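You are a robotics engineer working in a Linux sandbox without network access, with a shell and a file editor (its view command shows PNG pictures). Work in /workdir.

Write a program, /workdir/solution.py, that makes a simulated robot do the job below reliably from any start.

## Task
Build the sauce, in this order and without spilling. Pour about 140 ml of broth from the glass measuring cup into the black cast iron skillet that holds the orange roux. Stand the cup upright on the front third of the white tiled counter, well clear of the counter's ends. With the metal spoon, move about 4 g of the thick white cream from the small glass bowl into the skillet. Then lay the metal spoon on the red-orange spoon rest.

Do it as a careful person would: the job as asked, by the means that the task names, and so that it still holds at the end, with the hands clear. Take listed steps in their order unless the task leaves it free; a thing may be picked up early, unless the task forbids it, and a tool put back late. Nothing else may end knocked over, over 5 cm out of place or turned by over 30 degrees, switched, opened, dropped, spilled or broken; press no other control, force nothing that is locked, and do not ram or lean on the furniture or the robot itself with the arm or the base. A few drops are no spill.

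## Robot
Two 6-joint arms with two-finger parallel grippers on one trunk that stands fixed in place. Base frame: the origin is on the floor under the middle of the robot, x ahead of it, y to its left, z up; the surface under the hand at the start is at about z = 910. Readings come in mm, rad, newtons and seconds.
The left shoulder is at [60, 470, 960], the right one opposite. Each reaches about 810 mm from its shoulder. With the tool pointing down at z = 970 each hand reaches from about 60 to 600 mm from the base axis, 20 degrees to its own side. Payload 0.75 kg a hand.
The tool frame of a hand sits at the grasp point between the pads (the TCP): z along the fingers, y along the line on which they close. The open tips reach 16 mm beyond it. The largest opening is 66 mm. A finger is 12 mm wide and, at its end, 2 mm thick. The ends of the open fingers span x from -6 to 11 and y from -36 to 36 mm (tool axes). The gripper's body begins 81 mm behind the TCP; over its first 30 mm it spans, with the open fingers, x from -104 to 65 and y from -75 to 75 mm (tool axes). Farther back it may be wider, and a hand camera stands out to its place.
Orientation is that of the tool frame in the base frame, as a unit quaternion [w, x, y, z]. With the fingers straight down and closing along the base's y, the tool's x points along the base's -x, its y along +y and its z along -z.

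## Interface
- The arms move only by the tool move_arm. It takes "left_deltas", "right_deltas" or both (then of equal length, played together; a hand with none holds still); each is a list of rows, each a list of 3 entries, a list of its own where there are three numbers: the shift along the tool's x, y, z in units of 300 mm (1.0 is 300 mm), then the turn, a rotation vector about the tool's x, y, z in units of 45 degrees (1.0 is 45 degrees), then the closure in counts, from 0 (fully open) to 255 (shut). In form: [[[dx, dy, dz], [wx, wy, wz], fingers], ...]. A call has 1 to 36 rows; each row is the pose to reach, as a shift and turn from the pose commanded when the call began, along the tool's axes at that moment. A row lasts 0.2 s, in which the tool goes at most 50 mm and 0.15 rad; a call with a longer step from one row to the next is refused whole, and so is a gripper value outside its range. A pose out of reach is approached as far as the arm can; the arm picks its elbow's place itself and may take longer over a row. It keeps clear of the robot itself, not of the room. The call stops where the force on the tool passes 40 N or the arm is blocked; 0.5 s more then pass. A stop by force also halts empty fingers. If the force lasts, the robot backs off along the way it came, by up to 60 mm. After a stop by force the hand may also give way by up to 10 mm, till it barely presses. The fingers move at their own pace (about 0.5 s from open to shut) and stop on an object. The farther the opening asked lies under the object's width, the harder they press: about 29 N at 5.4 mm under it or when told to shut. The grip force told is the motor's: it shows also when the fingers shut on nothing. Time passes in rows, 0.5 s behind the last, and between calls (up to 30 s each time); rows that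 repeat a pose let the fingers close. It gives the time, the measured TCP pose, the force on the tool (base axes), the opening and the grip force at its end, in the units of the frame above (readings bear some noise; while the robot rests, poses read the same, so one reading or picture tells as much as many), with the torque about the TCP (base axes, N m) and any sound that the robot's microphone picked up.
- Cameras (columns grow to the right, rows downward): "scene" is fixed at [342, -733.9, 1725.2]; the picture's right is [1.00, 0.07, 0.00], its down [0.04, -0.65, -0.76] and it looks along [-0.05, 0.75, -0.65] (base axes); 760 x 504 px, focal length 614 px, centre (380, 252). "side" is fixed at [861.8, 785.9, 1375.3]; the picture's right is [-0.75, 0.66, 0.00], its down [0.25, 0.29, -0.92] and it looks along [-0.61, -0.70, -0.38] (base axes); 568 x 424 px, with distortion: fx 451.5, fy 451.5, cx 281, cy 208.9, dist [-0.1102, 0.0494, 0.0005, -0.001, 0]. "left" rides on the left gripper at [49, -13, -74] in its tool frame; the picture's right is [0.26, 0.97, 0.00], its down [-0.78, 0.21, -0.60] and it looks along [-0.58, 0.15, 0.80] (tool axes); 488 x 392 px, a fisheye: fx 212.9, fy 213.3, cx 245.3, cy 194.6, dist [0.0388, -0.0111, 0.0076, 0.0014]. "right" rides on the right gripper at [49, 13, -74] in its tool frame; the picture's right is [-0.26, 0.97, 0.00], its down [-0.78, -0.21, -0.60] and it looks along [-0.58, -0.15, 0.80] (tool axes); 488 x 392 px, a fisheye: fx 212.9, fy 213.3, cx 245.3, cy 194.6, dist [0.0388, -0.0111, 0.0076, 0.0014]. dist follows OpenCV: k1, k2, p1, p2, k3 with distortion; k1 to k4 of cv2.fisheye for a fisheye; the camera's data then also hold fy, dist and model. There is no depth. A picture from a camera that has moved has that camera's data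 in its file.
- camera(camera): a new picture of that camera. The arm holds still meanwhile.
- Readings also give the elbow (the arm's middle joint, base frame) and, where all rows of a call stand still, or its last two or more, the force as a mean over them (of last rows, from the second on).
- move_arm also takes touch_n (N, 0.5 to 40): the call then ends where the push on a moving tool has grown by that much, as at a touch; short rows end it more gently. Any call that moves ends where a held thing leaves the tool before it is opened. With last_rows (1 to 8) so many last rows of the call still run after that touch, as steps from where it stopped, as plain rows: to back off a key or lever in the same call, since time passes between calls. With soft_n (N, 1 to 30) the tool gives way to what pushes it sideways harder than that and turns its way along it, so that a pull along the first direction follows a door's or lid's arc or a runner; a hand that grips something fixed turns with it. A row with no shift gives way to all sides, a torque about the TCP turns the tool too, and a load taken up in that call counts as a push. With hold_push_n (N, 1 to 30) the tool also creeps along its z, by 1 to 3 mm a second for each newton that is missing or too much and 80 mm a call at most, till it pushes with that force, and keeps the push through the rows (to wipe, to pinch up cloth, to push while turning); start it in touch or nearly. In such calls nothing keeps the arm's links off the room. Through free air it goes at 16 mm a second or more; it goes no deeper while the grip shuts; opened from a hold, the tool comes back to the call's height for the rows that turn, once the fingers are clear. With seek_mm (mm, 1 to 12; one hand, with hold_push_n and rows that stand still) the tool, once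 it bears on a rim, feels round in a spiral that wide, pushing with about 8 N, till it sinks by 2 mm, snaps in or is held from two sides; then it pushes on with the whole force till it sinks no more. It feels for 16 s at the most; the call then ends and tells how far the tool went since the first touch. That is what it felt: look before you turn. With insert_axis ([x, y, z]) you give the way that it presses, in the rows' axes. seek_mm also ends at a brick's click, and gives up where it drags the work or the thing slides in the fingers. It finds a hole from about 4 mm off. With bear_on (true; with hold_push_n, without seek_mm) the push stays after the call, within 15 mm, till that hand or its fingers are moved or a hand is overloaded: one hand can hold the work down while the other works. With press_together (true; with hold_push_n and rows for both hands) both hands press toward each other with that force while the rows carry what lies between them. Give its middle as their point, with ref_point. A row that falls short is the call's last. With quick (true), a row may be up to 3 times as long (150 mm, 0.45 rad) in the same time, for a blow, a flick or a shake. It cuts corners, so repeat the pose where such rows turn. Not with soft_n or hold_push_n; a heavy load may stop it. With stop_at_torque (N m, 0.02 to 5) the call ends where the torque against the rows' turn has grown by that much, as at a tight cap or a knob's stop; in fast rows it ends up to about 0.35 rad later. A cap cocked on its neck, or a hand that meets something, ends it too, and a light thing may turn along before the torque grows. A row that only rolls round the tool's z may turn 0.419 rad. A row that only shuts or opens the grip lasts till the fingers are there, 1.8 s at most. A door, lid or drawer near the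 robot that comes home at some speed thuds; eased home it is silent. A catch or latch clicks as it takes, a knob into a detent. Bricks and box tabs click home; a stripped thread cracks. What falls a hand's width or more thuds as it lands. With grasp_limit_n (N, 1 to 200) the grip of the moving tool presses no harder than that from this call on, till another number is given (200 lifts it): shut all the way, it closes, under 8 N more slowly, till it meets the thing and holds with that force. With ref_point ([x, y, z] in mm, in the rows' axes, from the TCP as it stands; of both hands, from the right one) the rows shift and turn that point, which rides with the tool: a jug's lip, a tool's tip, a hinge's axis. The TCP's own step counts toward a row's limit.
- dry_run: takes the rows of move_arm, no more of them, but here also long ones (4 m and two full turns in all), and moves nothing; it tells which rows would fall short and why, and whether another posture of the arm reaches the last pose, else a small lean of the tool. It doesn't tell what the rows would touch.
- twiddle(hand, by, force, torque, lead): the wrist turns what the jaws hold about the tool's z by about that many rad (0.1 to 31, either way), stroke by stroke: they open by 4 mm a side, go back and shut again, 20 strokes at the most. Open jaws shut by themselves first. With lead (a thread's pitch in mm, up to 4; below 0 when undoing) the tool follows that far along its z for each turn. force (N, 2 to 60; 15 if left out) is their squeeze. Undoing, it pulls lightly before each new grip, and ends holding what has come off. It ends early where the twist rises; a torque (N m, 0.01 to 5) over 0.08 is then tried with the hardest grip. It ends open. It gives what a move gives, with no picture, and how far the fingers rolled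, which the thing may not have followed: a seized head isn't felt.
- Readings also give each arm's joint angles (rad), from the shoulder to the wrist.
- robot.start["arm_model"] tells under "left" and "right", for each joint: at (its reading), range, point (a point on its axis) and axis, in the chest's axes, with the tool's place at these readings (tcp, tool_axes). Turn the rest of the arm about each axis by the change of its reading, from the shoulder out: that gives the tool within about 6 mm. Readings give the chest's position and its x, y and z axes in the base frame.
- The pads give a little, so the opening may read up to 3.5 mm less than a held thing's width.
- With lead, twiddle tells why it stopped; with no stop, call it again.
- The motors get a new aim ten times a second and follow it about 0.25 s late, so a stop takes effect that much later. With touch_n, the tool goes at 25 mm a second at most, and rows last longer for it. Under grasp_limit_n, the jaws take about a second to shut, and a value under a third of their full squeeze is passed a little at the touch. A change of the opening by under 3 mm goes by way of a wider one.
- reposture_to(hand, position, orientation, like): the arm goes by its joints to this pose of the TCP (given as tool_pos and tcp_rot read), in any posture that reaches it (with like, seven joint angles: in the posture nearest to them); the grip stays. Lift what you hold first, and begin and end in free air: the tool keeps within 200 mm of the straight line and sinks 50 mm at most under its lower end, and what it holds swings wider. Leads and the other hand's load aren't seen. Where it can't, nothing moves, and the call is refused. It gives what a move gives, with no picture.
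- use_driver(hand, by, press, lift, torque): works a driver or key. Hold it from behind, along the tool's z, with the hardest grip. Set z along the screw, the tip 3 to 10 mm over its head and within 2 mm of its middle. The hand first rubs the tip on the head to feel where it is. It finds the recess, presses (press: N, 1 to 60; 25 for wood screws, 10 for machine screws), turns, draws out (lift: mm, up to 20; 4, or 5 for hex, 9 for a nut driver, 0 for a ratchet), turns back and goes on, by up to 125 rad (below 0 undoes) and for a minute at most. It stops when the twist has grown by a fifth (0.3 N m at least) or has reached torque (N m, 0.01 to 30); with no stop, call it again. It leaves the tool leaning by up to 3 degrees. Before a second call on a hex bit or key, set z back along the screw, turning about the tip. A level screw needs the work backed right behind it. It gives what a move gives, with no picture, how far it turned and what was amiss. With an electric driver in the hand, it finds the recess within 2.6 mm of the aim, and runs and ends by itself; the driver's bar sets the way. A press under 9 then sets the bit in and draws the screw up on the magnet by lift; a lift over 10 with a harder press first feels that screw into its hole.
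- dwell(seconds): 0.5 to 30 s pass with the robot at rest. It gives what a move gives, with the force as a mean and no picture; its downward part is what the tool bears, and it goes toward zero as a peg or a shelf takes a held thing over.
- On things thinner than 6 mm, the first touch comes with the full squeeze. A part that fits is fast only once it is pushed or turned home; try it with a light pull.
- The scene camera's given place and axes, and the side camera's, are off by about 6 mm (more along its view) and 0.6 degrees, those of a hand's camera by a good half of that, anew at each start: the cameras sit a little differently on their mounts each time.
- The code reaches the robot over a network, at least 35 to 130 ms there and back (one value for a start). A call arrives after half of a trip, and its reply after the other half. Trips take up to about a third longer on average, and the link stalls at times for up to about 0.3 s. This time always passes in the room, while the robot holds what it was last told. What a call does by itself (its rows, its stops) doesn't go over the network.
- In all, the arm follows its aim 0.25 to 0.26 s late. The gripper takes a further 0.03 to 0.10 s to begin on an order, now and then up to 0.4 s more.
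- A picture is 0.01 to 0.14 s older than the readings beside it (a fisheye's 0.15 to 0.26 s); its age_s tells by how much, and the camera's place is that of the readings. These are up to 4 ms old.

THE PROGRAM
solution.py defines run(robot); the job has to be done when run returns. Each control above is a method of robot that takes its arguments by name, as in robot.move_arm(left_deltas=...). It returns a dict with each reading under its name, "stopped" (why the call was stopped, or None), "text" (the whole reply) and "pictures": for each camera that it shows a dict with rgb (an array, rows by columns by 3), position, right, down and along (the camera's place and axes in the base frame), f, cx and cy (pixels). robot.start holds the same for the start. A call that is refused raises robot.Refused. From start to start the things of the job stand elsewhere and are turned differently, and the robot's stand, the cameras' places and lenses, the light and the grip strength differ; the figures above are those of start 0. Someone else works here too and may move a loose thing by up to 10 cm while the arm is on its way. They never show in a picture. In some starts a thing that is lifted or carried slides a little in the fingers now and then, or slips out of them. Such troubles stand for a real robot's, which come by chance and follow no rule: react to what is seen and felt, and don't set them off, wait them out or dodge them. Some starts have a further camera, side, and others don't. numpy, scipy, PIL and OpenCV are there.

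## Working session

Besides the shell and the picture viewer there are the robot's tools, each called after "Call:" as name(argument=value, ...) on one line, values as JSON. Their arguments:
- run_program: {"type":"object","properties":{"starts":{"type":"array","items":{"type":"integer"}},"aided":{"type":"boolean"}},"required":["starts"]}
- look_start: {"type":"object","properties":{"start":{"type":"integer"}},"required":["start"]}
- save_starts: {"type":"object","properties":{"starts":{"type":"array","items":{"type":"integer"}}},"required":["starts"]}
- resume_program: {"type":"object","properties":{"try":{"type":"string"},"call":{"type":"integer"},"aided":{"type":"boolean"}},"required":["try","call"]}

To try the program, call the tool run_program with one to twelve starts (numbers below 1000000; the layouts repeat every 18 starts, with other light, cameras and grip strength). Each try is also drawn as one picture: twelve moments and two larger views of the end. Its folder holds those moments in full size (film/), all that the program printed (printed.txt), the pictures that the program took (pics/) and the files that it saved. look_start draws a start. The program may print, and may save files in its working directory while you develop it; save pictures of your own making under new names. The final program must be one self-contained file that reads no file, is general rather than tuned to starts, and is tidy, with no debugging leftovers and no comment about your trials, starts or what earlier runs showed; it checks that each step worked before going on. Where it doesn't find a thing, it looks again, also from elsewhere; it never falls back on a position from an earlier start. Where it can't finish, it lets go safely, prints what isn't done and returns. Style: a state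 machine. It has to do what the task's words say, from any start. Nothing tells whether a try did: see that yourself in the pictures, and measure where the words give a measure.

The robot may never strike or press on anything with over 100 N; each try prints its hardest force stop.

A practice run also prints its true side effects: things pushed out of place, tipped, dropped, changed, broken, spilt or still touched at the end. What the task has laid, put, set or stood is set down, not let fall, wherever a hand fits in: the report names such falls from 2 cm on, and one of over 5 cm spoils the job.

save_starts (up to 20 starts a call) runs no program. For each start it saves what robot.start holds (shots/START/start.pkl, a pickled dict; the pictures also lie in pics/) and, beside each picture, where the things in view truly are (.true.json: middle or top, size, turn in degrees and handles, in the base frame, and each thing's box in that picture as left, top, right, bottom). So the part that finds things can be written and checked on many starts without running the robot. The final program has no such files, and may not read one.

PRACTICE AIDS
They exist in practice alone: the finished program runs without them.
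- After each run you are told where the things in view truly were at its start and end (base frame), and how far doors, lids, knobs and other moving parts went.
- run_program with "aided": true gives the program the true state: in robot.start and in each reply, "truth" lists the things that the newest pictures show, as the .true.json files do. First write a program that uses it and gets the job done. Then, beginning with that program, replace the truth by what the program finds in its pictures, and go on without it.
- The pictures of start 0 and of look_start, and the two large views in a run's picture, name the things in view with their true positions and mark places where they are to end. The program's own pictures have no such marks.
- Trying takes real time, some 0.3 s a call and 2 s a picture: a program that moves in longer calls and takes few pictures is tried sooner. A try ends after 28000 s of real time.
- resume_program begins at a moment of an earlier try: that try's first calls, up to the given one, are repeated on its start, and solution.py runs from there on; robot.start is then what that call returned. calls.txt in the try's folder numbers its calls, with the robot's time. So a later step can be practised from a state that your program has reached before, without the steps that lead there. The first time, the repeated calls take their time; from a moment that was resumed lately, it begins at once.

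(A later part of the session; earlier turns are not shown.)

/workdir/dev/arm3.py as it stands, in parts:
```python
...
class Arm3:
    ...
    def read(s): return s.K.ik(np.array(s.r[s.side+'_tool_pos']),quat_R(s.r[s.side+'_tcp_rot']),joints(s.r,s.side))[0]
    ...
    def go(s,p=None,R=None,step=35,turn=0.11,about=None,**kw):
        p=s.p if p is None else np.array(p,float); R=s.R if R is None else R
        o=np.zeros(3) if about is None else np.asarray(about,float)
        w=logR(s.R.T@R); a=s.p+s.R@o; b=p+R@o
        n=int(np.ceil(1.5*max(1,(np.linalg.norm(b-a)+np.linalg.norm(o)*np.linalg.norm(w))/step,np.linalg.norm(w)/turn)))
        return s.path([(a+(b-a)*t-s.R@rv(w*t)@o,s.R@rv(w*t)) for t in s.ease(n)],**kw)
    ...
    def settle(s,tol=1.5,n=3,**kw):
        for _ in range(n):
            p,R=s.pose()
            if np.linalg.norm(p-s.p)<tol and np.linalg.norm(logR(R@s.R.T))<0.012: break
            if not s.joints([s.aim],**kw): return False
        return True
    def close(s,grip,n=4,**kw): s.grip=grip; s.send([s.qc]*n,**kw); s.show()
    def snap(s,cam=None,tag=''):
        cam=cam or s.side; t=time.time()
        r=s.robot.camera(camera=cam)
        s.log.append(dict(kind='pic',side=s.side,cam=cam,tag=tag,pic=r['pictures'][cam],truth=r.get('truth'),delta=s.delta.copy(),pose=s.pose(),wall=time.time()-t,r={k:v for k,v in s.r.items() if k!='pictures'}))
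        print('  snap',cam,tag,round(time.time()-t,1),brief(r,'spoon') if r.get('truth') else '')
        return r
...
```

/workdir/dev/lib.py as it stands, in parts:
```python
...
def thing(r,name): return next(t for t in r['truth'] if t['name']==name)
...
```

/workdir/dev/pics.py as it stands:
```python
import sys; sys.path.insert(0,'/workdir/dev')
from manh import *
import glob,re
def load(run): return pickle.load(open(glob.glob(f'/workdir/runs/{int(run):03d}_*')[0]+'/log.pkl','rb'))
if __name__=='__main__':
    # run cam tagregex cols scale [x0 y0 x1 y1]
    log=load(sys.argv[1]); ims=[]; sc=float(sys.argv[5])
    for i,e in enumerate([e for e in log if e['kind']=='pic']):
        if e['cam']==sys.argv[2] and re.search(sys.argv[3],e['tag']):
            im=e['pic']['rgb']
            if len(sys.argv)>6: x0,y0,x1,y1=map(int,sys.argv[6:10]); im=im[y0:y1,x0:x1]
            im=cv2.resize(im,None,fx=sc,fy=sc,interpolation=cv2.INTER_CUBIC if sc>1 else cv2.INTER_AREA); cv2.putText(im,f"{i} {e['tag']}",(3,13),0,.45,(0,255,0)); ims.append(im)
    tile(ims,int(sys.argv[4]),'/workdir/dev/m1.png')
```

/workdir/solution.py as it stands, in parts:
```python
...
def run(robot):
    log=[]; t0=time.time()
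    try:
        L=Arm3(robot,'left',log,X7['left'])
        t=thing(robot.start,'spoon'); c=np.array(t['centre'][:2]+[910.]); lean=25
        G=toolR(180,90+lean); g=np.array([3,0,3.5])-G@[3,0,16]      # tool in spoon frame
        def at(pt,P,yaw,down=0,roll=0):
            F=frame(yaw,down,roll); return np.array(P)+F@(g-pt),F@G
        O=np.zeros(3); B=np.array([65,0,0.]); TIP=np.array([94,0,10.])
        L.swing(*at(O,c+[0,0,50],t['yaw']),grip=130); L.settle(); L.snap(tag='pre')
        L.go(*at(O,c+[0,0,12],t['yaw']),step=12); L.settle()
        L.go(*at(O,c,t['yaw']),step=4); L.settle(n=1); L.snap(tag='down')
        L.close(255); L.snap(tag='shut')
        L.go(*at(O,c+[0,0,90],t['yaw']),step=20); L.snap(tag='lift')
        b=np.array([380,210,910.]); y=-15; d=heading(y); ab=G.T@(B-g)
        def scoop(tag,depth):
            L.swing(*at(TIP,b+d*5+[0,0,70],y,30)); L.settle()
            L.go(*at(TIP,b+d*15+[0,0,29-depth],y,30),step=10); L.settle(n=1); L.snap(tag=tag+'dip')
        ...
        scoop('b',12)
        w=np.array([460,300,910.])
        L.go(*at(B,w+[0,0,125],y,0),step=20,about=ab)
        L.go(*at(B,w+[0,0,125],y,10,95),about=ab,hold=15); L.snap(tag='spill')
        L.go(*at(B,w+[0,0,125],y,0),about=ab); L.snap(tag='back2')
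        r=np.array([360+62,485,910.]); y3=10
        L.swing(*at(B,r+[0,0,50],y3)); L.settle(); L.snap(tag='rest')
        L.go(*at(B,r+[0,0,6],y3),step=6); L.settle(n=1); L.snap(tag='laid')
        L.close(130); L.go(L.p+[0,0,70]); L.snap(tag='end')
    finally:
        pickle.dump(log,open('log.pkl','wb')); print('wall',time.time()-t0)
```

Call:
run_program(starts=[7], aided=true)

```text
start 7: the program ran to its end; ended at 92 s after 57 calls; force stops 0; side effects: none; picture: runs/007_start7/film.png
truly, at the start (base frame, mm): measuring cup middle [370.0, -210.0, 959.0], turned -135.0 degrees; cast iron skillet middle [315.0, -35.0, 935.0], turned -135.0 degrees; front counter top [350.0, -120.0, 910.0], turned -90.0 degrees; spoon middle [365.0, 367.0, 919.0], turned 167.0 degrees; prep bowl middle [380.0, 210.0, 932.0], turned -90.0 degrees; spoon rest middle [360.0, 485.0, 917.0], turned -90.0 degrees; roasted chilli middle [546.0, -441.0, 938.0], turned -52.0 degrees; roasted chilli middle [543.0, -546.0, 938.0], turned 50.0 degrees; roasted chilli middle [616.0, -461.0, 939.0], turned -110.0 degrees; roasted chilli middle [609.0, -575.0, 938.0], turned 125.0 degrees; wooden board middle [615.0, -565.0, 919.0], turned -89.0 degrees; sausage half slice middle [656.0, 362.0, 935.0], turned -178.0 degrees; sausage slice middle [645.0, 427.0, 935.0], turned -23.0 degrees; top drawer middle [455.0, 430.0, 780.0], slid to 0.0 (shut 0.0, open 475.0); shrimp piece middle [670.0, 295.0, 936.0], turned 179.0 degrees; sausage half slice middle [661.0, 406.0, 934.0], turned 100.0 degrees
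truly, at the end (base frame, mm): measuring cup middle [370.0, -210.0, 959.0], turned -135.0 degrees; cast iron skillet middle [315.0, -35.0, 935.0], turned -135.0 degrees; front counter top [350.0, -120.0, 910.0], turned -90.0 degrees; spoon middle [310.0, 302.0, 919.0], turned -178.0 degrees; prep bowl middle [380.0, 210.0, 932.0], turned -90.0 degrees; spoon rest middle [361.0, 475.0, 917.0], turned -89.0 degrees; top drawer middle [455.0, 430.0, 780.0], slid to 0.0 (shut 0.0, open 475.0); sausage slice middle [645.0, 427.0, 935.0], turned -23.0 degrees; sausage half slice middle [661.0, 406.0, 934.0], turned 100.0 degrees; sausage slice middle [672.0, 445.0, 934.0], turned 44.0 degrees; roasted chilli middle [546.0, -441.0, 938.0], turned -52.0 degrees; sausage slice middle [676.0, 486.0, 934.0], turned 111.0 degrees; sausage half slice middle [656.0, 362.0, 935.0], turned -178.0 degrees; sausage slice middle [679.0, 449.0, 941.0], turned -156.0 degrees; roasted chilli middle [543.0, -546.0, 938.0], turned 50.0 degrees; sausage slice middle [688.0, 403.0, 941.0], turned 3.0 degrees
truly, parts that move: top drawer slides from 0 (shut) to 475 (open) mm: 0 at the start, 0 to 0 on the way, 0 at the end; second drawer slides from 0 (shut) to 475 (open) mm: 0 at the start, 0 to 0 on the way, 0 at the end; stove oven dial turns from 0 (shut) to 260 (open) degrees: 0 at the start, 0 to 0 on the way, 0 at the end
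24  2.04 -0.31  1.01 -2.37] 
t=69.5 w6 l aim [ 390.9  318.5 1051.7] err [ 0.5  0.1 -0.2] rot [-0.2  0.   0. ] dir [-1  1 -1  1  1 -1] lag [ 4 -5  5 -3  2  4] sag [ 1  7 -1 -1  5  0] b [ 3 13  6  3  3  4] F [-9.8, 3.9, -7.2] w 0.0 q [ 0.48 -0.25  1.93 -0.1   1.03 -2.89] 
t=78.3 w13 l aim [ 387.4  302.2 1046. ] err [0.5 0.5 0. ] rot [-0.3  0.1  0. ] dir [ 1  1  1 -1  1 -1] lag [-4 -6 -7  5 -2  3] sag [-1  6 -1  2  2 -1] b [ 3 13  6  3  3  4] F [0.4, 1.4, 3.2] w 0.0 q [ 1.02  0.28  1.96 -1.37  1.81 -2.64] 
  snap left spill 2.6 {'centre': [310.0, 302.0, 919.0], 'yaw': -178.0, 'tilt': 0, 'foot_top_z': [910.0, 928.0], 'handles': [[337.0, 303.0, 918.0]]}
t=84.0 w7 l aim [ 391.   318.5 1051.7] err [-0.8 -0.2  0. ] rot [0.2 0.1 0.2] dir [-1 -1  1  1 -1 -1] lag [ 7 17 -7 -7 10 11] sag [ 3  4 -1 -3  6  7] b [ 3 13  6  3  3  4] F [10.6, -7.2, 5.1] w 0.0 q [ 0.48 -0.25  1.93 -0.11  1.04 -2.88] 
  snap left back2 4.7 {'centre': [310.0, 302.0, 919.0], 'yaw': -178.0, 'tilt': 0, 'foot_top_z': [910.0, 928.0], 'handles': [[337.0, 303.0, 918.0]]}
t=85.7 w2 l aim [351.6 472.6 976.7] err [-0.9  0.9  0.7] rot [-0.3 -0.3  0.1] dir [-1 -1  1 -1 -1  1] lag [-2  8 -2  8  6 -7] sag [-4 -4  3  4  3 -2] b [ 3 13  6  3  3  4] F [11.0, -2.4, 4.0] w 0.0 q [ 0.05 -0.45  2.35 -0.13  0.81 -2.85] 
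  snap left rest 2.8 {'centre': [310.0, 302.0, 919.0], 'yaw': -178.0, 'tilt': 0, 'foot_top_z': [910.0, 928.0], 'handles': [[337.0, 303.0, 918.0]]}
t=89.0 w4 l aim [351.6 472.6 932.7] err [ 0.4 -0.9 -0.2] rot [-0.2 -0.1 -0.3] dir [ 1  1  1 -1 -1  1] lag [ -8 -14  -1  16   1 -18] sag [ -5  -2   5  12  -1 -11] b [ 3 12  6  3  3  4] F [0.2, 0.7, 8.0] w 0.0 q [ 0.06 -0.37  2.46 -0.16  0.63 -2.81] 
  snap left laid 2.6 {'centre': [310.0, 302.0, 919.0], 'yaw': -178.0, 'tilt': 0, 'foot_top_z': [910.0, 928.0], 'handles': [[337.0, 303.0, 918.0]]}
t=90.7 w3 l aim [351.6 472.6 932.7] err [ 0.4 -0.5 -0.6] rot [-0.1  0.  -0.3] dir [ 1  1  1 -1 -1  1] lag [ -8 -12  -1  14   2 -16] sag [ -5  -2   5  12  -1 -11] b [ 3 12  6  3  3  4] F [-3.5, 1.0, 3.8] w 31.9 q [ 0.06 -0.37  2.45 -0.16  0.63 -2.81] 
t=92.1 w2 l aim [ 351.6  472.6 1002.7] err [ 0.3  0.  -0.3] rot [-0.   0.1 -0.1] dir [ 1 -1 -1  1  1 -1] lag [ -9  11   8  12  -4 -13] sag [ -6  -2   3  14  -1 -16] b [ 3 13  6  3  3  4] F [3.0, 0.6, -7.9] w 32.1 q [ 0.06 -0.47  2.28 -0.12  0.91 -2.86] 
  snap left end 2.8 {'centre': [310.0, 302.0, 919.0], 'yaw': -178.0, 'tilt': 0, 'foot_top_z': [910.0, 928.0], 'handles': [[337.0, 303.0, 918.0]]}
wall 210.0196681022644
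```

```bash
cd /workdir; head -32 runs/007*/printed.txt | cut -c1-290; python3 dev/pics.py 7 left 'pre|down|shut|lift|adip|rest|laid' 4 0.8
```

```text
t=1.8 w3 l aim [371.3 365.5 976.7] err [1.4 0.4 0.8] rot [-0.3 -0.2  0. ] dir [-1  1  1  1 -1 -1] lag [  1  -9 -11  -2   4   1] sag [-4  2 -3  3 -1 -4] b [ 5 11  8  5  5  6] F [2.1, -1.1, 6.1] w 32.1 q [0.3  0.22 1.62 0.04 1.73 0.07] 
t=2.8 w2 l aim [371.3 365.5 976.7] err [ 1.1 -0.3 -0.1] rot [0.1 0.  0.1] dir [ 1  1  1 -1 -1  1] lag [ -7  -3 -15   6   5  -7] sag [-3  6 -6  2  0 -3] b [ 4 11  8  4  5  5] F [1.3, 1.0, 4.2] w 32.1 q [0.3  0.23 1.62 0.03 1.73 0.08] 
  snap left pre 2.6 {'centre': [310.0, 302.0, 919.0], 'yaw': -178.0, 'tilt': 0, 'foot_top_z': [910.0, 928.0], 'handles': [[337.0, 303.0, 918.0]]}
t=4.7 w2 l aim [371.3 365.5 938.7] err [-1.8  0.2  0.9] rot [ 0.2  0.2 -0. ] dir [ 1  1  1 -1 -1 -1] lag [ -5  -7 -10   3  10   4] sag [-1  4 -2  0  3 -1] b [ 4 11  8  4  5  5] F [3.5, 0.1, 5.7] w 32.1 q [0.31 0.26 1.7  0.03 1.62 0.07] 
t=5.9 w2 l aim [371.3 365.5 938.7] err [ 0.1 -0.9  0.1] rot [-0.4  0.1 -0. ] dir [-1  1 -1  1 -1 -1] lag [ 2 -4  3  2  8 -1] sag [-2  6 -4  3  3 -4] b [ 4 11  7  3  5  5] F [-13.3, 3.6, -0.8] w 32.1 q [0.3  0.26 1.7  0.04 1.61 0.07] 
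t=7.8 w4 l aim [371.3 365.5 926.7] err [-0.5  0.8  0.7] rot [ 0.1 -0.3  0.3] dir [-1  1  1 -1 -1  1] lag [  0 -10  -5   4   3  -2] sag [-3  3  0  2  0  0] b [ 4 11  6  3  5  4] F [1.6, -0.3, 6.6] w 32.1 q [0.3  0.27 1.73 0.03 1.57 0.08] 
  snap left down 2.6 {'centre': [310.0, 302.0, 919.0], 'yaw': -178.0, 'tilt': 0, 'foot_top_z': [910.0, 928.0], 'handles': [[337.0, 303.0, 918.0]]}
t=9.4 w2 l aim [371.3 365.5 926.7] err [-0.7  0.7 -0.1] rot [ 0.2 -0.2  0.3] dir [-1  1  1 -1 -1  1] lag [ 1 -8 -4  5  3 -2] sag [-3  3  0  2  0  0] b [ 4 11  6  3  5  4] F [-1.1, -0.5, 4.8] w 0.0 q [0.3  0.27 1.73 0.03 1.57 0.08] 
  snap left shut 2.7 {'centre': [310.0, 302.0, 919.0], 'yaw': -178.0, 'tilt': 0, 'foot_top_z': [910.0, 928.0], 'handles': [[337.0, 303.0, 918.0]]}
t=11.8 w3 l aim [ 371.3  365.6 1016.7] err [ 0.6  0.3 -4.7] rot [ 0.4  0.8 -0.1] dir [-1 -1 -1  1  1  1] lag [ 1 26  6 -4 -3 -5] sag [-3 12  0  0  1 -1] b [ 4 13  6  3  5  4] F [-0.4, 0.8, -9.2] w 0.0 q [0.3  0.21 1.53 0.03 1.86 0.08] 
  snap left lift 5.2 {'centre': [310.0, 302.0, 919.0], 'yaw': -178.0, 'tilt': 0, 'foot_top_z': [910.0, 928.0], 'handles': [[337.0, 303.0, 918.0]]}
t=15.7 w5 l aim [ 304.   230.4 1036.1] err [-1.8 -0.8  0.4] rot [-0.1 -0.2  0.1] dir [ 1 -1  1  1 -1 -1] lag [ 0 18 -1 -4  2 10] sag [ 3  6  5 -1 -2  5] b [ 4 13  6  3  4  4] F [9.9, -9.0, 4.1] w 0.0 q [ 0.76 -0.01  1.66  0.04  1.56 -2.65] 
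t=16.7 w1 l aim [ 304.   230.4 1036.1] err [0.2 0.7 2.1] rot [-0.2 -0.2 -0.1] dir [-1  1 -1  1  1 -1] lag [  4 -10   9  -4  -5   6] sag [ 2  4  3 -1 -1  3] b [ 3 14  6  3  4  4] F [-9.7, 8.0, -6.8] w 0.0 q [ 0.75 -0.01  1.66  0.04  1.56 -2.66] 
t=17.7 w1 l aim [ 304.   230.4 1036.1] err [ 0.3 -0.   1. ] rot [ 0.2  0.1 -0.1] dir [ 1  1 -1  1  1  1] lag [-1 -5  2 -5  3 -1] sag [ 2  7 -1 -2  3  3] b [ 3 13  6  3  3  4] F [-6.6, 7.7, -4.2] w 0.0 q [ 0.75 -0.    1.65  0.04  1.57 -2.65] 
t=20.3 w6 l aim [313.7 227.8 983.1] err [0.5 0.1 1.5] rot [-0.2 -0.1 -0. ] dir [-1  1  1  1 -1 -1] lag [ 4 -7 -8 -4  8  5] sag [ 1  6 -2 -1  4  2] b [ 3 13  6  3  3  4] F [0.5, -2.3, 6.4] w 0.0 q [ 0.74  0.05  1.77  0.04  1.4  -2.67] 
t=21.3 w1 l aim [313.7 227.8 983.1] err [0.5 0.2 1. ] rot [-0.2 -0.1 -0. ] dir [-1  1  1  1 -1  1] lag [ 2 -7 -8 -3  6 -4] sag [-1  6 -2  0  3  1] b [ 3 13  6  3  3  4] F [0.9, -1.9, 6.6] w 0.0 q [ 0.74  0.05  1.77  0.04  1.4  -2.67] 
  snap left adip 3.1 {'centre': [310.0, 302.0, 919.0], 'yaw': -178.0, 'tilt': 0, 'foot_top_z': [910.0, 928.0], 'handles': [[337.0, 303.0, 918.0]]}
t=25.8 w6 l aim [311.  228.5 976.7] err [-0.9  0.6  0.4] rot [ 0.2 -0.1 -0.1] dir [ 1 -1  1 -1 -1  1] lag [ 0 14 -5 -2  9  0] sag [ 3  2  1 -5  6  4] b [ 3 13  6  3  3  4] F [9.6, -9.9, 2.6] w 0.0 q [ 0.92 -0.21  2.15 -0.35  0.88 -2.31] 
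  snap left aout 5.3 {'centre': [310.0, 302.0, 919.0], 'yaw': -178.0, 'tilt': 0, 'foot_top_z': [910.0, 928.0], 'handles': [[337.0, 303.0, 918.0]]}
t=27.5 w2 l aim [ 310.9  228.5 1016.7] err [-0.3  0.4 -2.8] rot [0.2 0.2 0.1] dir [-1 -1 -1  1  1 -1] lag [ 6 16 11 -9  0 12] sag [ 3  3  4 -5  4  7] b [ 3 13  6  3  4  4] F [0.8, -1.1, -10.1] w 0.0 q [ 0.91 -0.24  2.05 -0.31  1.01 -2.36] 
t=31.5 w5 l aim [ 288.7   89.  1051.7] err [ 0.7  0.  -0.5] rot [ 0.3 -0.3 -0.2] dir [ 1  1 -1  1  1 -1] lag [  1  -6   8 -15   2   8] sag [  4   6   2 -11   5   4] b [ 3 13  6  3  4  4] F [-4.4, 12.4, -6.1] w 0.0 q [ 1.11  0.03  1.63 -0.22  1.1  -2.64] 
  snap left over 10.3 {'centre': [310.0, 302.0, 919.0], 'yaw': -178.0, 'tilt': 0, 'foot_top_z': [910.0, 928.0], 'handles': [[337.0, 303.0, 918.0]]}
t=34.2 w3 l aim [ 286.4   83.5 1056.9] err [-1.  -1.1 -0.8] rot [-0.1  0.1 -0.1] dir [ 1  1 -1 -1  1 -1] lag [ 3 -3  8 -6  0  9] sag [ 6  9  2 -9  4  4] b [ 3 13  6  3  4  4] F [-2.2, 8.4, -2.1] w 0.0 q [ 1.24  0.19  1.41 -0.47  1.42 -2.61] 
  snap left 5_20 2.7 {'centre': [310.0, 302.0, 919.0], 'yaw': -178.0, 'tilt': 0, 'foot_top_z': [910.0, 928.0], 'handles': [[337.0, 303.0, 918.0]]}
t=36.9 w3 l aim [ 284.7   78.5 1060. ] err [ 0.9  0.3 -0.3] rot [-0.2  0.2  0.2] dir [ 1  1 -1 -1  1 -1] lag [ 0 -2  6 -3 -1  9] sag [ 4 11  0 -6  3  5] b [ 3 13  6  3  4  4] F [-2.6, 15.9, -5.6] w 0.0 q [ 1.33  0.35  1.25 -0.7   1.68 -2.71] 
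  snap left 10_40 5.8 {'centre': [310.0, 302.0, 919.0], 'yaw': -178.0, 'tilt': 0, 'foot_top_z': [910.0, 928.0], 'handles': [[337.0, 303.0, 918.0]]}
t=39.6 w3 l aim [ 281.7   76.  1055.7] err [ 0.9 -0.2 -0. ] rot [ 0.1  0.5 -0. ] dir [ 1  1  1 -1  1 -1] lag [ -3   1 -12   3   0  -2] sag [ 1 14 -5 -1  4 -4] b [ 3 13  6  3  4  4] F [2.0, -2.2, 2.4] w 0.0 q [ 1.42  0.45  1.26 -0.96  1.79 -2.78] 
  snap left 10_60 2.7 {'centre': [310.0, 302.0, 919.0], 'yaw': -178.0, 'tilt': 0, 'foot_top_z': [910.0, 928.0], 'handles': [[337.0, 303.0, 918.0]]}
t=42.1 w3 l aim [ 280.2   75.1 1051.7] err [-0.1  0.4  1.1] rot [ 0.1 -0.1 -0.3] dir [ 1  1  1 -1  1 -1] lag [-1 -2 -4 -2 -2 -2] sag [ 2 12  1 -5  2 -6] b [ 3 13  6  3  4  4] F [1.2, -2.1, 3.4] w 0.0 q [ 1.46  0.51  1.33 -1.16  1.84 -2.81] 
  snap left 10_75 3.3 {'centre': [310.0, 302.0, 919.0], 'yaw': -178.0, 'tilt': 0, 'foot_top_z': [910.0, 928.0], 'handles': [[337.0, 303.0, 918.0]]}
t=44.6 w3 l aim [ 279.2   75.2 1047.4] err [0.2 1.  0.4] rot [-0.3 -0.1  0.2] dir [ 1  1  1 -1  1 -1] lag [-2 -2 -2  0  0  2] sag [ 2 11  3 -4  3 -3] b [ 3 13  6  3  4  4] F [1.5, 0.6, 3.8] w 0.0 q [ 1.48  0.57  1.41 -1.34  1.9  -2.84] 
  snap left 10_90 2.7 {'centre': [310.0, 302.0, 919.0], 'yaw': -178.0, 'tilt': 0, 'foot_top_z': [910.0, 928.0], 'handles': [[337.0, 303.0, 918.0]]}
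```

View /workdir/dev/m1.png

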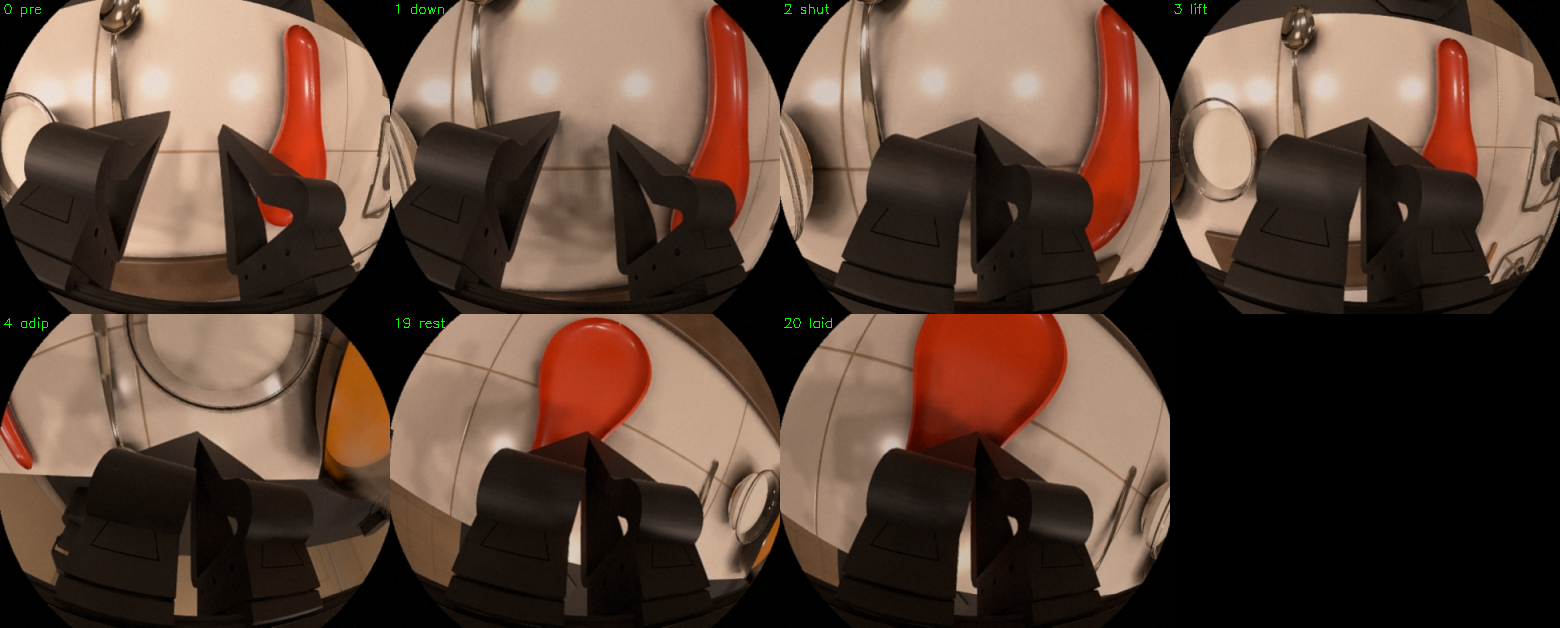

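```bash
cd /workdir; python3 - <<'E'
s=open('solution.py').read()
s=s.replace("L.settle(); L.snap(tag='pre')","L.settle(); t=thing(L.snap(tag='pre'),'spoon'); c=np.array(t['centre'][:2]+[910.])\n        L.go(*at(O,c+[0,0,50],t['yaw'])); L.snap(tag='pre2')")
s=s.replace("L.close(130); L.go","L.close(195); L.go")
open('solution.py','w').write(s)
E
```

```text
(no output)
```

Call:
run_program(starts=[7], aided=true)

```text
start 7: the program ran to its end; ended at 98 s after 63 calls; force stops 0; side effects: none; picture: runs/008_start7/film.png
truly, at the start (base frame, mm): measuring cup middle [370.0, -210.0, 959.0], turned -135.0 degrees; cast iron skillet middle [315.0, -35.0, 935.0], turned -135.0 degrees; front counter top [350.0, -120.0, 910.0], turned -90.0 degrees; spoon middle [365.0, 367.0, 919.0], turned 167.0 degrees; prep bowl middle [380.0, 210.0, 932.0], turned -90.0 degrees; spoon rest middle [360.0, 485.0, 917.0], turned -90.0 degrees; roasted chilli middle [546.0, -441.0, 938.0], turned -52.0 degrees; roasted chilli middle [543.0, -546.0, 938.0], turned 50.0 degrees; roasted chilli middle [616.0, -461.0, 939.0], turned -110.0 degrees; roasted chilli middle [609.0, -575.0, 938.0], turned 125.0 degrees; wooden board middle [615.0, -565.0, 919.0], turned -89.0 degrees; sausage half slice middle [656.0, 362.0, 935.0], turned -178.0 degrees; sausage slice middle [645.0, 427.0, 935.0], turned -23.0 degrees; top drawer middle [455.0, 430.0, 780.0], slid to 0.0 (shut 0.0, open 475.0); shrimp piece middle [670.0, 295.0, 936.0], turned 179.0 degrees; sausage half slice middle [661.0, 406.0, 934.0], turned 100.0 degrees
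truly, at the end (base frame, mm): measuring cup middle [370.0, -210.0, 959.0], turned -135.0 degrees; cast iron skillet middle [315.0, -35.0, 935.0], turned -135.0 degrees; front counter top [350.0, -120.0, 910.0], turned -90.0 degrees; spoon middle [349.0, 473.0, 924.0], turned 31.0 degrees; prep bowl middle [380.0, 210.0, 932.0], turned -90.0 degrees; spoon rest middle [360.0, 484.0, 917.0], turned -90.0 degrees; top drawer middle [455.0, 430.0, 780.0], slid to 0.0 (shut 0.0, open 475.0); sausage slice middle [645.0, 427.0, 935.0], turned -23.0 degrees; sausage half slice middle [661.0, 406.0, 934.0], turned 100.0 degrees; roasted chilli middle [546.0, -441.0, 938.0], turned -52.0 degrees; sausage slice middle [672.0, 445.0, 934.0], turned 44.0 degrees; sausage slice middle [676.0, 486.0, 934.0], turned 111.0 degrees; roasted chilli middle [543.0, -546.0, 938.0], turned 50.0 degrees; sausage half slice middle [656.0, 362.0, 935.0], turned -178.0 degrees; sausage slice middle [679.0, 449.0, 941.0], turned -156.0 degrees; sausage slice middle [688.0, 403.0, 941.0], turned 3.0 degrees
truly, parts that move: top drawer slides from 0 (shut) to 475 (open) mm: 0 at the start, 0 to 0 on the way, 0 at the end; second drawer slides from 0 (shut) to 475 (open) mm: 0 at the start, 0 to 0 on the way, 0 at the end; stove oven dial turns from 0 (shut) to 260 (open) degrees: 0 at the start, 0 to 0 on the way, 0 at the end
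[-0.2 -0.1  0.1] dir [-1 -1  1  1 -1 -1] lag [ 4 18 -4  1  4  4] sag [ 1  4  3  3 -1  0] b [ 3 14  8  2  6  5] F [10.6, -6.8, 4.8] w 1.4 q [ 0.48 -0.25  1.93 -0.11  1.03 -2.89] 
  snap left back2 3.0 {'centre': [390.0, 322.0, 1048.0], 'yaw': -7.0, 'tilt': 89, 'foot_top_z': [1025.0, 1071.0], 'handles': [[363.0, 325.0, 1047.0]]}
t=88.5 w2 l aim [351.6 472.6 976.7] err [0.4 1.2 1. ] rot [-0.4  0.1  0.3] dir [-1 -1  1 -1 -1  1] lag [ -6  16  -8  16   8 -13] sag [-8  2  0 12  2 -7] b [ 3 14  8  3  6  5] F [10.7, -1.9, 2.6] w 1.4 q [ 0.05 -0.44  2.34 -0.12  0.82 -2.85] 
t=89.5 w2 l aim [351.6 472.6 976.7] err [ 0.9 -1.2  1.3] rot [-0.  -0.1 -0.1] dir [ 1 -1  1 -1 -1  1] lag [ -6  15 -11  14   9  -8] sag [-5  1 -2 12  3 -5] b [ 3 14  8  3  6  5] F [8.6, 1.0, 3.4] w 1.4 q [ 0.06 -0.44  2.35 -0.14  0.81 -2.83] 
t=90.5 w2 l aim [351.6 472.6 976.7] err [ 0.1  0.2 -0.8] rot [ 0.1 -0.1 -0.2] dir [-1 -1  1 -1 -1 -1] lag [-3 13 -5 12  2 -4] sag [-5  0  1 10 -2 -7] b [ 3 14  8  3  6  4] F [10.2, -3.2, 3.0] w 1.4 q [ 0.06 -0.44  2.35 -0.14  0.81 -2.84] 
  snap left rest 2.3 {'centre': [349.0, 477.0, 973.0], 'yaw': 18.0, 'tilt': 89, 'foot_top_z': [950.0, 997.0], 'handles': [[323.0, 470.0, 972.0]]}
t=93.8 w6 l aim [351.6 472.6 932.7] err [ 1.2 -0.5  1.2] rot [-0.  -0.1 -0.1] dir [-1  1  1 -1 -1  1] lag [ -2 -11 -10  14   5 -12] sag [-5  3 -2 11 -2 -8] b [ 3 14  8  3  6  4] F [-0.3, -0.8, 11.7] w 1.4 q [ 0.06 -0.37  2.45 -0.16  0.64 -2.8 ] 
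t=94.8 w4 l aim [351.6 472.6 932.7] err [ 1.4 -0.5  1. ] rot [ 0.1 -0.2 -0.2] dir [-1  1  1 -1 -1  1] lag [  0  -8 -12  10   2  -9] sag [-4  5 -3  9 -3 -6] b [ 3 14  8  3  6  4] F [4.2, -0.5, 12.1] w 1.4 q [ 0.06 -0.37  2.45 -0.17  0.63 -2.79] 
  snap left laid 2.5 {'centre': [350.0, 477.0, 932.0], 'yaw': 19.0, 'tilt': 93, 'foot_top_z': [908.0, 955.0], 'handles': [[325.0, 468.0, 931.0]]}
t=96.5 w3 l aim [351.6 472.6 932.7] err [0.6 0.1 0.1] rot [ 0.2 -0.  -0.1] dir [-1  1  1 -1 -1  1] lag [ -1  -7 -10   8   4 -10] sag [-4  5 -3  9 -3 -6] b [ 3 14  8  3  6  4] F [1.5, 0.1, 8.0] w 15.1 q [ 0.06 -0.37  2.45 -0.17  0.64 -2.8 ] 
t=97.9 w3 l aim [ 351.6  472.6 1002.7] err [-1.6  0.4 -1.6] rot [ 0.2  0.6 -0.3] dir [-1 -1 -1  1  1 -1] lag [ -2  18   5   7  -2 -10] sag [ -5   4  -3   9   3 -13] b [ 3 14  8  3  6  4] F [2.5, 0.0, -9.0] w 15.4 q [ 0.06 -0.47  2.28 -0.12  0.92 -2.86] 
  snap left end 2.6 {'centre': [349.0, 473.0, 924.0], 'yaw': 31.0, 'tilt': 17, 'foot_top_z': [907.0, 941.0], 'handles': [[327.0, 459.0, 925.0]]}
wall 239.71641445159912
```

```bash
cd /workdir; head -32 runs/008*/printed.txt | sed -e 's/ dir .* F / F /' | cut -c1-290; python3 dev/pics.py 8 left '.' 5 0.8 60 0 430 200
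```

```text
t=1.8 w4 l aim [371.3 365.5 976.7] err [1.4 0.4 0.8] rot [-0.3 -0.2  0. ] F [2.1, -1.1, 6.1] w 32.1 q [0.3  0.22 1.62 0.04 1.73 0.07] 
t=2.8 w2 l aim [371.3 365.5 976.7] err [ 1.1 -0.3 -0.1] rot [0.1 0.  0.1] F [1.3, 1.0, 4.2] w 32.1 q [0.3  0.23 1.62 0.03 1.73 0.08] 
  snap left pre 3.5 {'centre': [334.0, 304.0, 919.0], 'yaw': -178.0, 'tilt': 17, 'foot_top_z': [904.0, 934.0], 'handles': [[361.0, 305.0, 919.0]]}
t=4.5 w2 l aim [340.5 304.2 976.7] err [-1.9  0.6 -3.2] rot [ 0.4  1.1 -0.3] F [16.3, -5.5, 0.9] w 32.1 q [0.42 0.19 1.69 0.19 1.68 0.43] 
  snap left pre2 2.6 {'centre': [334.0, 304.0, 919.0], 'yaw': -178.0, 'tilt': 17, 'foot_top_z': [904.0, 934.0], 'handles': [[361.0, 305.0, 919.0]]}
t=6.6 w3 l aim [340.5 304.2 938.7] err [ 0.1 -1.3  2.3] rot [-0.3 -0.5  0.1] F [1.8, -1.2, 5.7] w 32.1 q [0.42 0.22 1.76 0.19 1.55 0.42] 
t=7.6 w3 l aim [340.5 304.2 938.7] err [ 0.3  1.5 -0.3] rot [ 0.3 -0.2 -0.2] F [2.6, -1.3, 3.7] w 32.1 q [0.42 0.22 1.76 0.18 1.56 0.41] 
t=8.6 w1 l aim [340.5 304.2 938.7] err [ 0.1  0.7 -0.5] rot [ 0.1 -0.   0.1] F [-2.0, 0.9, 1.3] w 32.1 q [0.42 0.22 1.76 0.19 1.56 0.41] 
t=10.4 w2 l aim [340.5 304.2 926.7] err [ 1.1 -0.2  3.2] rot [-0.4 -0.4  0.2] F [2.2, -1.3, 6.8] w 32.1 q [0.42 0.23 1.78 0.19 1.52 0.41] 
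t=11.4 w1 l aim [340.5 304.2 926.7] err [0.9 0.  2.7] rot [-0.2 -0.5  0. ] F [0.0, 3.2, 8.0] w 31.6 q [0.42 0.23 1.78 0.19 1.52 0.41] 
  snap left down 2.2 {'centre': [334.0, 304.0, 919.0], 'yaw': -178.0, 'tilt': 17, 'foot_top_z': [904.0, 934.0], 'handles': [[361.0, 305.0, 919.0]]}
t=13.1 w3 l aim [340.5 304.2 926.7] err [ 0.4 -0.6  1.4] rot [-0.1 -0.3 -0.4] F [2.2, 1.6, 8.4] w 5.1 q [0.42 0.24 1.78 0.19 1.52 0.4 ] 
  snap left shut 3.1 {'centre': [334.0, 303.0, 919.0], 'yaw': -178.0, 'tilt': 12, 'foot_top_z': [906.0, 932.0], 'handles': [[361.0, 303.0, 919.0]]}
t=15.4 w4 l aim [ 340.4  304.2 1016.7] err [ 1.6  0.1 -4.4] rot [0.4 0.3 0.2] F [0.2, -0.4, -8.1] w 5.1 q [0.42 0.16 1.59 0.19 1.79 0.46] 
  snap left lift 2.7 {'centre': [336.0, 303.0, 1003.0], 'yaw': -177.0, 'tilt': 12, 'foot_top_z': [990.0, 1016.0], 'handles': [[362.0, 304.0, 1003.0]]}
t=19.5 w7 l aim [ 304.   230.4 1036.1] err [-0.9 -0.6 -0.1] rot [ 0.4 -0.3  0. ] F [10.4, -9.3, 3.1] w 5.1 q [ 0.76 -0.    1.66  0.03  1.56 -2.64] 
t=22.1 w10 l aim [313.7 227.8 983.1] err [-0.8 -0.5  2. ] rot [-0.4 -0.1 -0.2] F [0.3, -2.9, 7.1] w 5.1 q [ 0.74  0.05  1.77  0.04  1.4  -2.68] 
t=23.1 w2 l aim [313.7 227.8 983.1] err [ 0.9  1.  -0.2] rot [-0.  -0.   0.3] F [-0.8, 1.6, 1.6] w 5.1 q [ 0.74  0.05  1.77  0.04  1.4  -2.67] 
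  snap left adip 2.9 {'centre': [308.0, 230.0, 974.0], 'yaw': -13.0, 'tilt': 33, 'foot_top_z': [914.0, 1033.0], 'handles': [[286.0, 235.0, 986.0]]}
t=27.6 w9 l aim [311.  228.5 976.7] err [-1.   0.4  1.2] rot [0.2 0.1 0. ] F [9.2, -10.3, 1.6] w 5.1 q [ 0.92 -0.21  2.14 -0.34  0.88 -2.31] 
  snap left aout 4.0 {'centre': [308.0, 229.0, 969.0], 'yaw': -13.0, 'tilt': 13, 'foot_top_z': [955.0, 983.0], 'handles': [[283.0, 235.0, 968.0]]}
t=29.2 w2 l aim [ 310.9  228.5 1016.7] err [ 1.   0.2 -1.1] rot [-0.2 -0.   0.2] F [1.9, -1.5, -9.1] w 5.1 q [ 0.91 -0.24  2.05 -0.31  1.   -2.37] 
t=33.2 w7 l aim [ 288.7   89.  1051.7] err [-0.1 -1.3 -1.5] rot [ 0.4  0.  -0.1] F [-1.5, 3.0, 0.9] w 5.1 q [ 1.12  0.04  1.62 -0.21  1.1  -2.63] 
  snap left over 9.7 {'centre': [286.0, 86.0, 1040.0], 'yaw': -36.0, 'tilt': 14, 'foot_top_z': [1026.0, 1055.0], 'handles': [[265.0, 102.0, 1040.0]]}
t=35.9 w4 l aim [ 286.4   83.5 1056.9] err [-0.2 -0.1  0.4] rot [-0.2  0.3  0. ] F [-4.3, 14.9, -7.2] w 5.1 q [ 1.24  0.19  1.41 -0.47  1.42 -2.61] 
  snap left 5_20 2.5 {'centre': [285.0, 85.0, 1048.0], 'yaw': -36.0, 'tilt': 34, 'foot_top_z': [1022.0, 1074.0], 'handles': [[264.0, 100.0, 1050.0]]}
t=38.7 w3 l aim [ 284.7   78.5 1060. ] err [-0.3 -0.5 -0.6] rot [ 0.2 -0.  -0.2] F [-1.5, 16.2, -5.7] w 5.1 q [ 1.34  0.35  1.25 -0.7   1.68 -2.72] 
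  snap left 10_40 3.6 {'centre': [284.0, 81.0, 1052.0], 'yaw': -37.0, 'tilt': 55, 'foot_top_z': [1016.0, 1088.0], 'handles': [[263.0, 97.0, 1056.0]]}
t=41.4 w4 l aim [ 281.7   76.  1055.7] err [ 0.2  1.5 -0.2] rot [ 0.1  0.2 -0.2] F [1.3, -2.5, 3.6] w 5.1 q [ 1.42  0.45  1.28 -0.96  1.78 -2.77] 
  snap left 10_60 2.7 {'centre': [283.0, 82.0, 1050.0], 'yaw': -37.0, 'tilt': 74, 'foot_top_z': [1014.0, 1086.0], 'handles': [[262.0, 98.0, 1054.0]]}
t=43.8 w3 l aim [ 280.2   75.1 1051.7] err [-0.4 -0.1 -0. ] rot [-0.3  0.1  0.1] F [1.6, -2.3, 3.3] w 5.1 q [ 1.46  0.52  1.32 -1.15  1.85 -2.8 ] 
  snap left 10_75 2.9 {'centre': [281.0, 80.0, 1048.0], 'yaw': -37.0, 'tilt': 89, 'foot_top_z': [1014.0, 1082.0], 'handles': [[261.0, 96.0, 1052.0]]}
```

View /workdir/dev/m1.png

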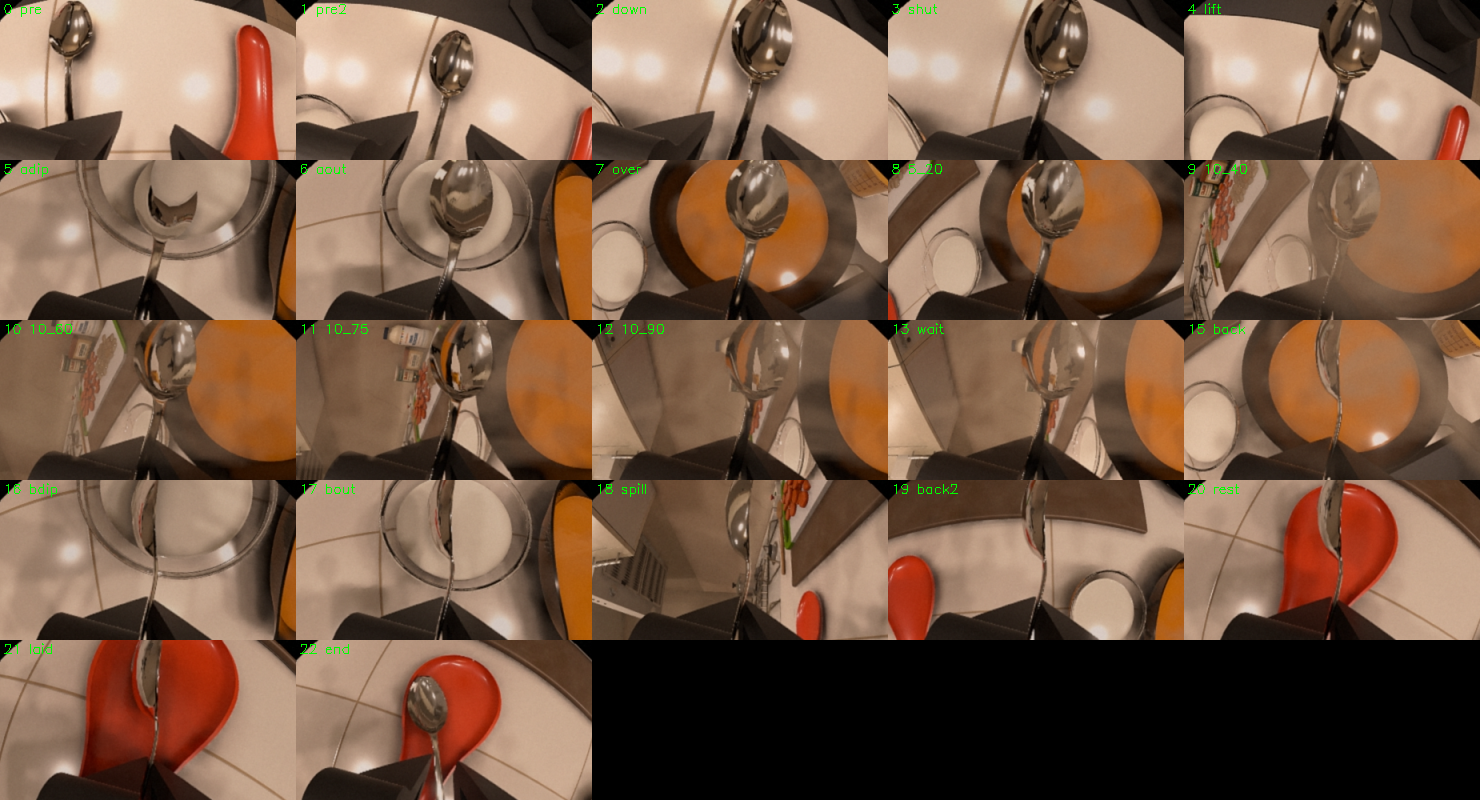

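```bash
cd /workdir; python3 dev/pics.py 8 left 'lift|adip|aout|over|5_20|10_75|bdip|end' 4 2.4 190 0 350 150; sed -n 32,50p runs/008*/printed.txt | sed -e 's/ dir .* F / F /' | cut -c1-290
```

```text
  snap left 10_75 2.9 {'centre': [281.0, 80.0, 1048.0], 'yaw': -37.0, 'tilt': 89, 'foot_top_z': [1014.0, 1082.0], 'handles': [[261.0, 96.0, 1052.0]]}
t=46.4 w3 l aim [ 279.2   75.2 1047.4] err [1.3 0.3 1.5] rot [-0.4 -0.1 -0. ] F [1.1, -1.2, 3.1] w 5.1 q [ 1.48  0.57  1.4  -1.34  1.89 -2.84] 
  snap left 10_90 2.3 {'centre': [282.0, 80.0, 1048.0], 'yaw': -38.0, 'tilt': 104, 'foot_top_z': [1013.0, 1082.0], 'handles': [[262.0, 96.0, 1051.0]]}
  snap left wait 1.9 {'centre': [282.0, 80.0, 1047.0], 'yaw': -38.0, 'tilt': 104, 'foot_top_z': [1012.0, 1082.0], 'handles': [[262.0, 96.0, 1051.0]]}
  snap scene wait 1.1 {'centre': [282.0, 80.0, 1047.0], 'yaw': -38.0, 'tilt': 104, 'foot_top_z': [1012.0, 1082.0], 'handles': [[262.0, 96.0, 1051.0]]}
t=55.5 w7 l aim [ 288.7   89.  1051.7] err [ 0.2 -0.8 -1. ] rot [0.3 0.1 0.1] F [3.8, -12.2, 0.5] w 1.4 q [ 1.11  0.03  1.62 -0.21  1.1  -2.63] 
  snap left back 4.2 {'centre': [287.0, 90.0, 1047.0], 'yaw': -28.0, 'tilt': 90, 'foot_top_z': [1024.0, 1070.0], 'handles': [[264.0, 103.0, 1046.0]]}
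t=58.2 w3 l aim [ 310.9  228.5 1016.7] err [-0.6  0.5  3. ] rot [-0.8 -0.6 -0.1] F [7.1, -11.6, 3.0] w 1.4 q [ 0.91 -0.26  2.05 -0.31  1.   -2.37] 
t=59.9 w3 l aim [ 304.   230.4 1036.1] err [ 0.7 -1.6  1.4] rot [-0.2  0.  -0.2] F [-9.7, 8.1, -6.2] w 1.4 q [ 0.75 -0.    1.65  0.04  1.57 -2.66] 
t=60.9 w1 l aim [ 304.   230.4 1036.1] err [ 1.   0.  -0.4] rot [0.2 0.2 0.2] F [9.5, -9.4, 3.9] w 1.4 q [ 0.75  0.    1.65  0.04  1.57 -2.65] 
t=63.5 w9 l aim [313.7 227.8 983.1] err [-0.1  1.5 -0.2] rot [ 0.1 -0.   0.2] F [-0.3, -1.4, 5.6] w 1.4 q [ 0.74  0.05  1.77  0.04  1.4  -2.67] 
  snap left bdip 3.3 {'centre': [310.0, 233.0, 979.0], 'yaw': -4.0, 'tilt': 94, 'foot_top_z': [917.0, 1041.0], 'handles': [[287.0, 235.0, 991.0]]}
t=68.0 w8 l aim [311.  228.5 976.7] err [-0.8 -0.5  0.6] rot [ 0.1 -0.   0.1] F [10.0, -10.5, 1.3] w 1.4 q [ 0.92 -0.2   2.14 -0.35  0.88 -2.31] 
  snap left bout 3.7 {'centre': [308.0, 231.0, 974.0], 'yaw': -6.0, 'tilt': 89, 'foot_top_z': [951.0, 998.0], 'handles': [[282.0, 234.0, 973.0]]}
t=69.7 w2 l aim [ 310.9  228.5 1016.7] err [-1.   0.6 -2.7] rot [ 0.3  0.  -0.1] F [2.6, -1.6, -9.5] w 1.4 q [ 0.92 -0.24  2.05 -0.31  1.01 -2.36] 
t=72.5 w4 l aim [ 390.9  318.5 1051.7] err [-0.2 -0.3  0.2] rot [-0.5  0.2 -0.3] F [-9.6, 3.8, -7.3] w 1.4 q [ 0.47 -0.25  1.93 -0.09  1.03 -2.9 ] 
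t=81.3 w18 l aim [ 387.4  302.2 1046. ] err [ 0.2 -1.1  0.8] rot [-0.4 -0.1 -0.2] F [1.2, 0.4, 3.5] w 1.4 q [ 1.02  0.28  1.96 -1.38  1.81 -2.64] 
  snap left spill 1.4 {'centre': [386.0, 302.0, 1050.0], 'yaw': -18.0, 'tilt': 176, 'foot_top_z': [1037.0, 1063.0], 'handles': [[361.0, 310.0, 1051.0]]}
t=86.8 w10 l aim [ 391.   318.5 1051.7] err [ 0.3  0.  -0.3] rot [-0.2 -0.1  0.1] F [10.6, -6.8, 4.8] w 1.4 q [ 0.48 -0.25  1.93 -0.11  1.03 -2.89] 
```

View /workdir/dev/m1.png

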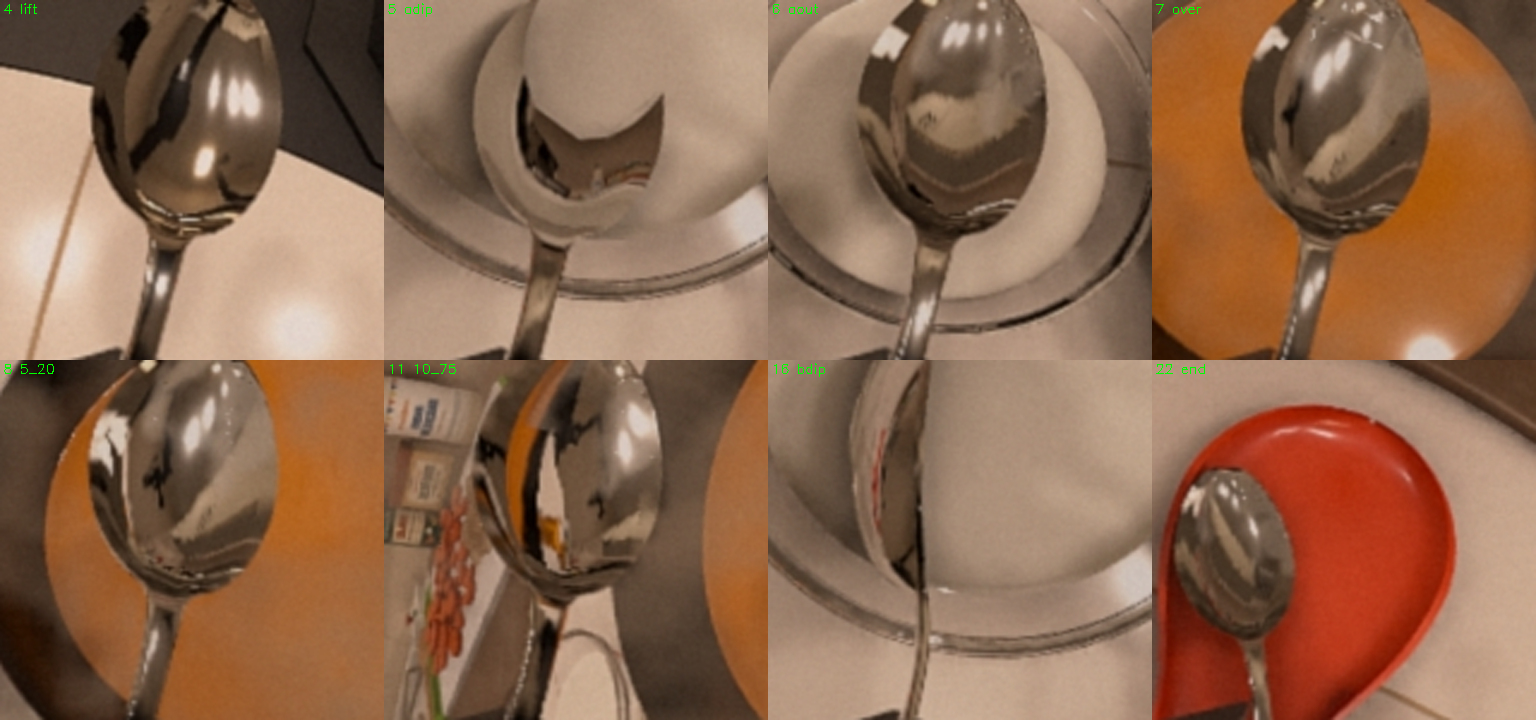

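```bash
cd /workdir; python3 dev/pics.py 6 right '.' 4 0.8
```

```text
(no output)
```

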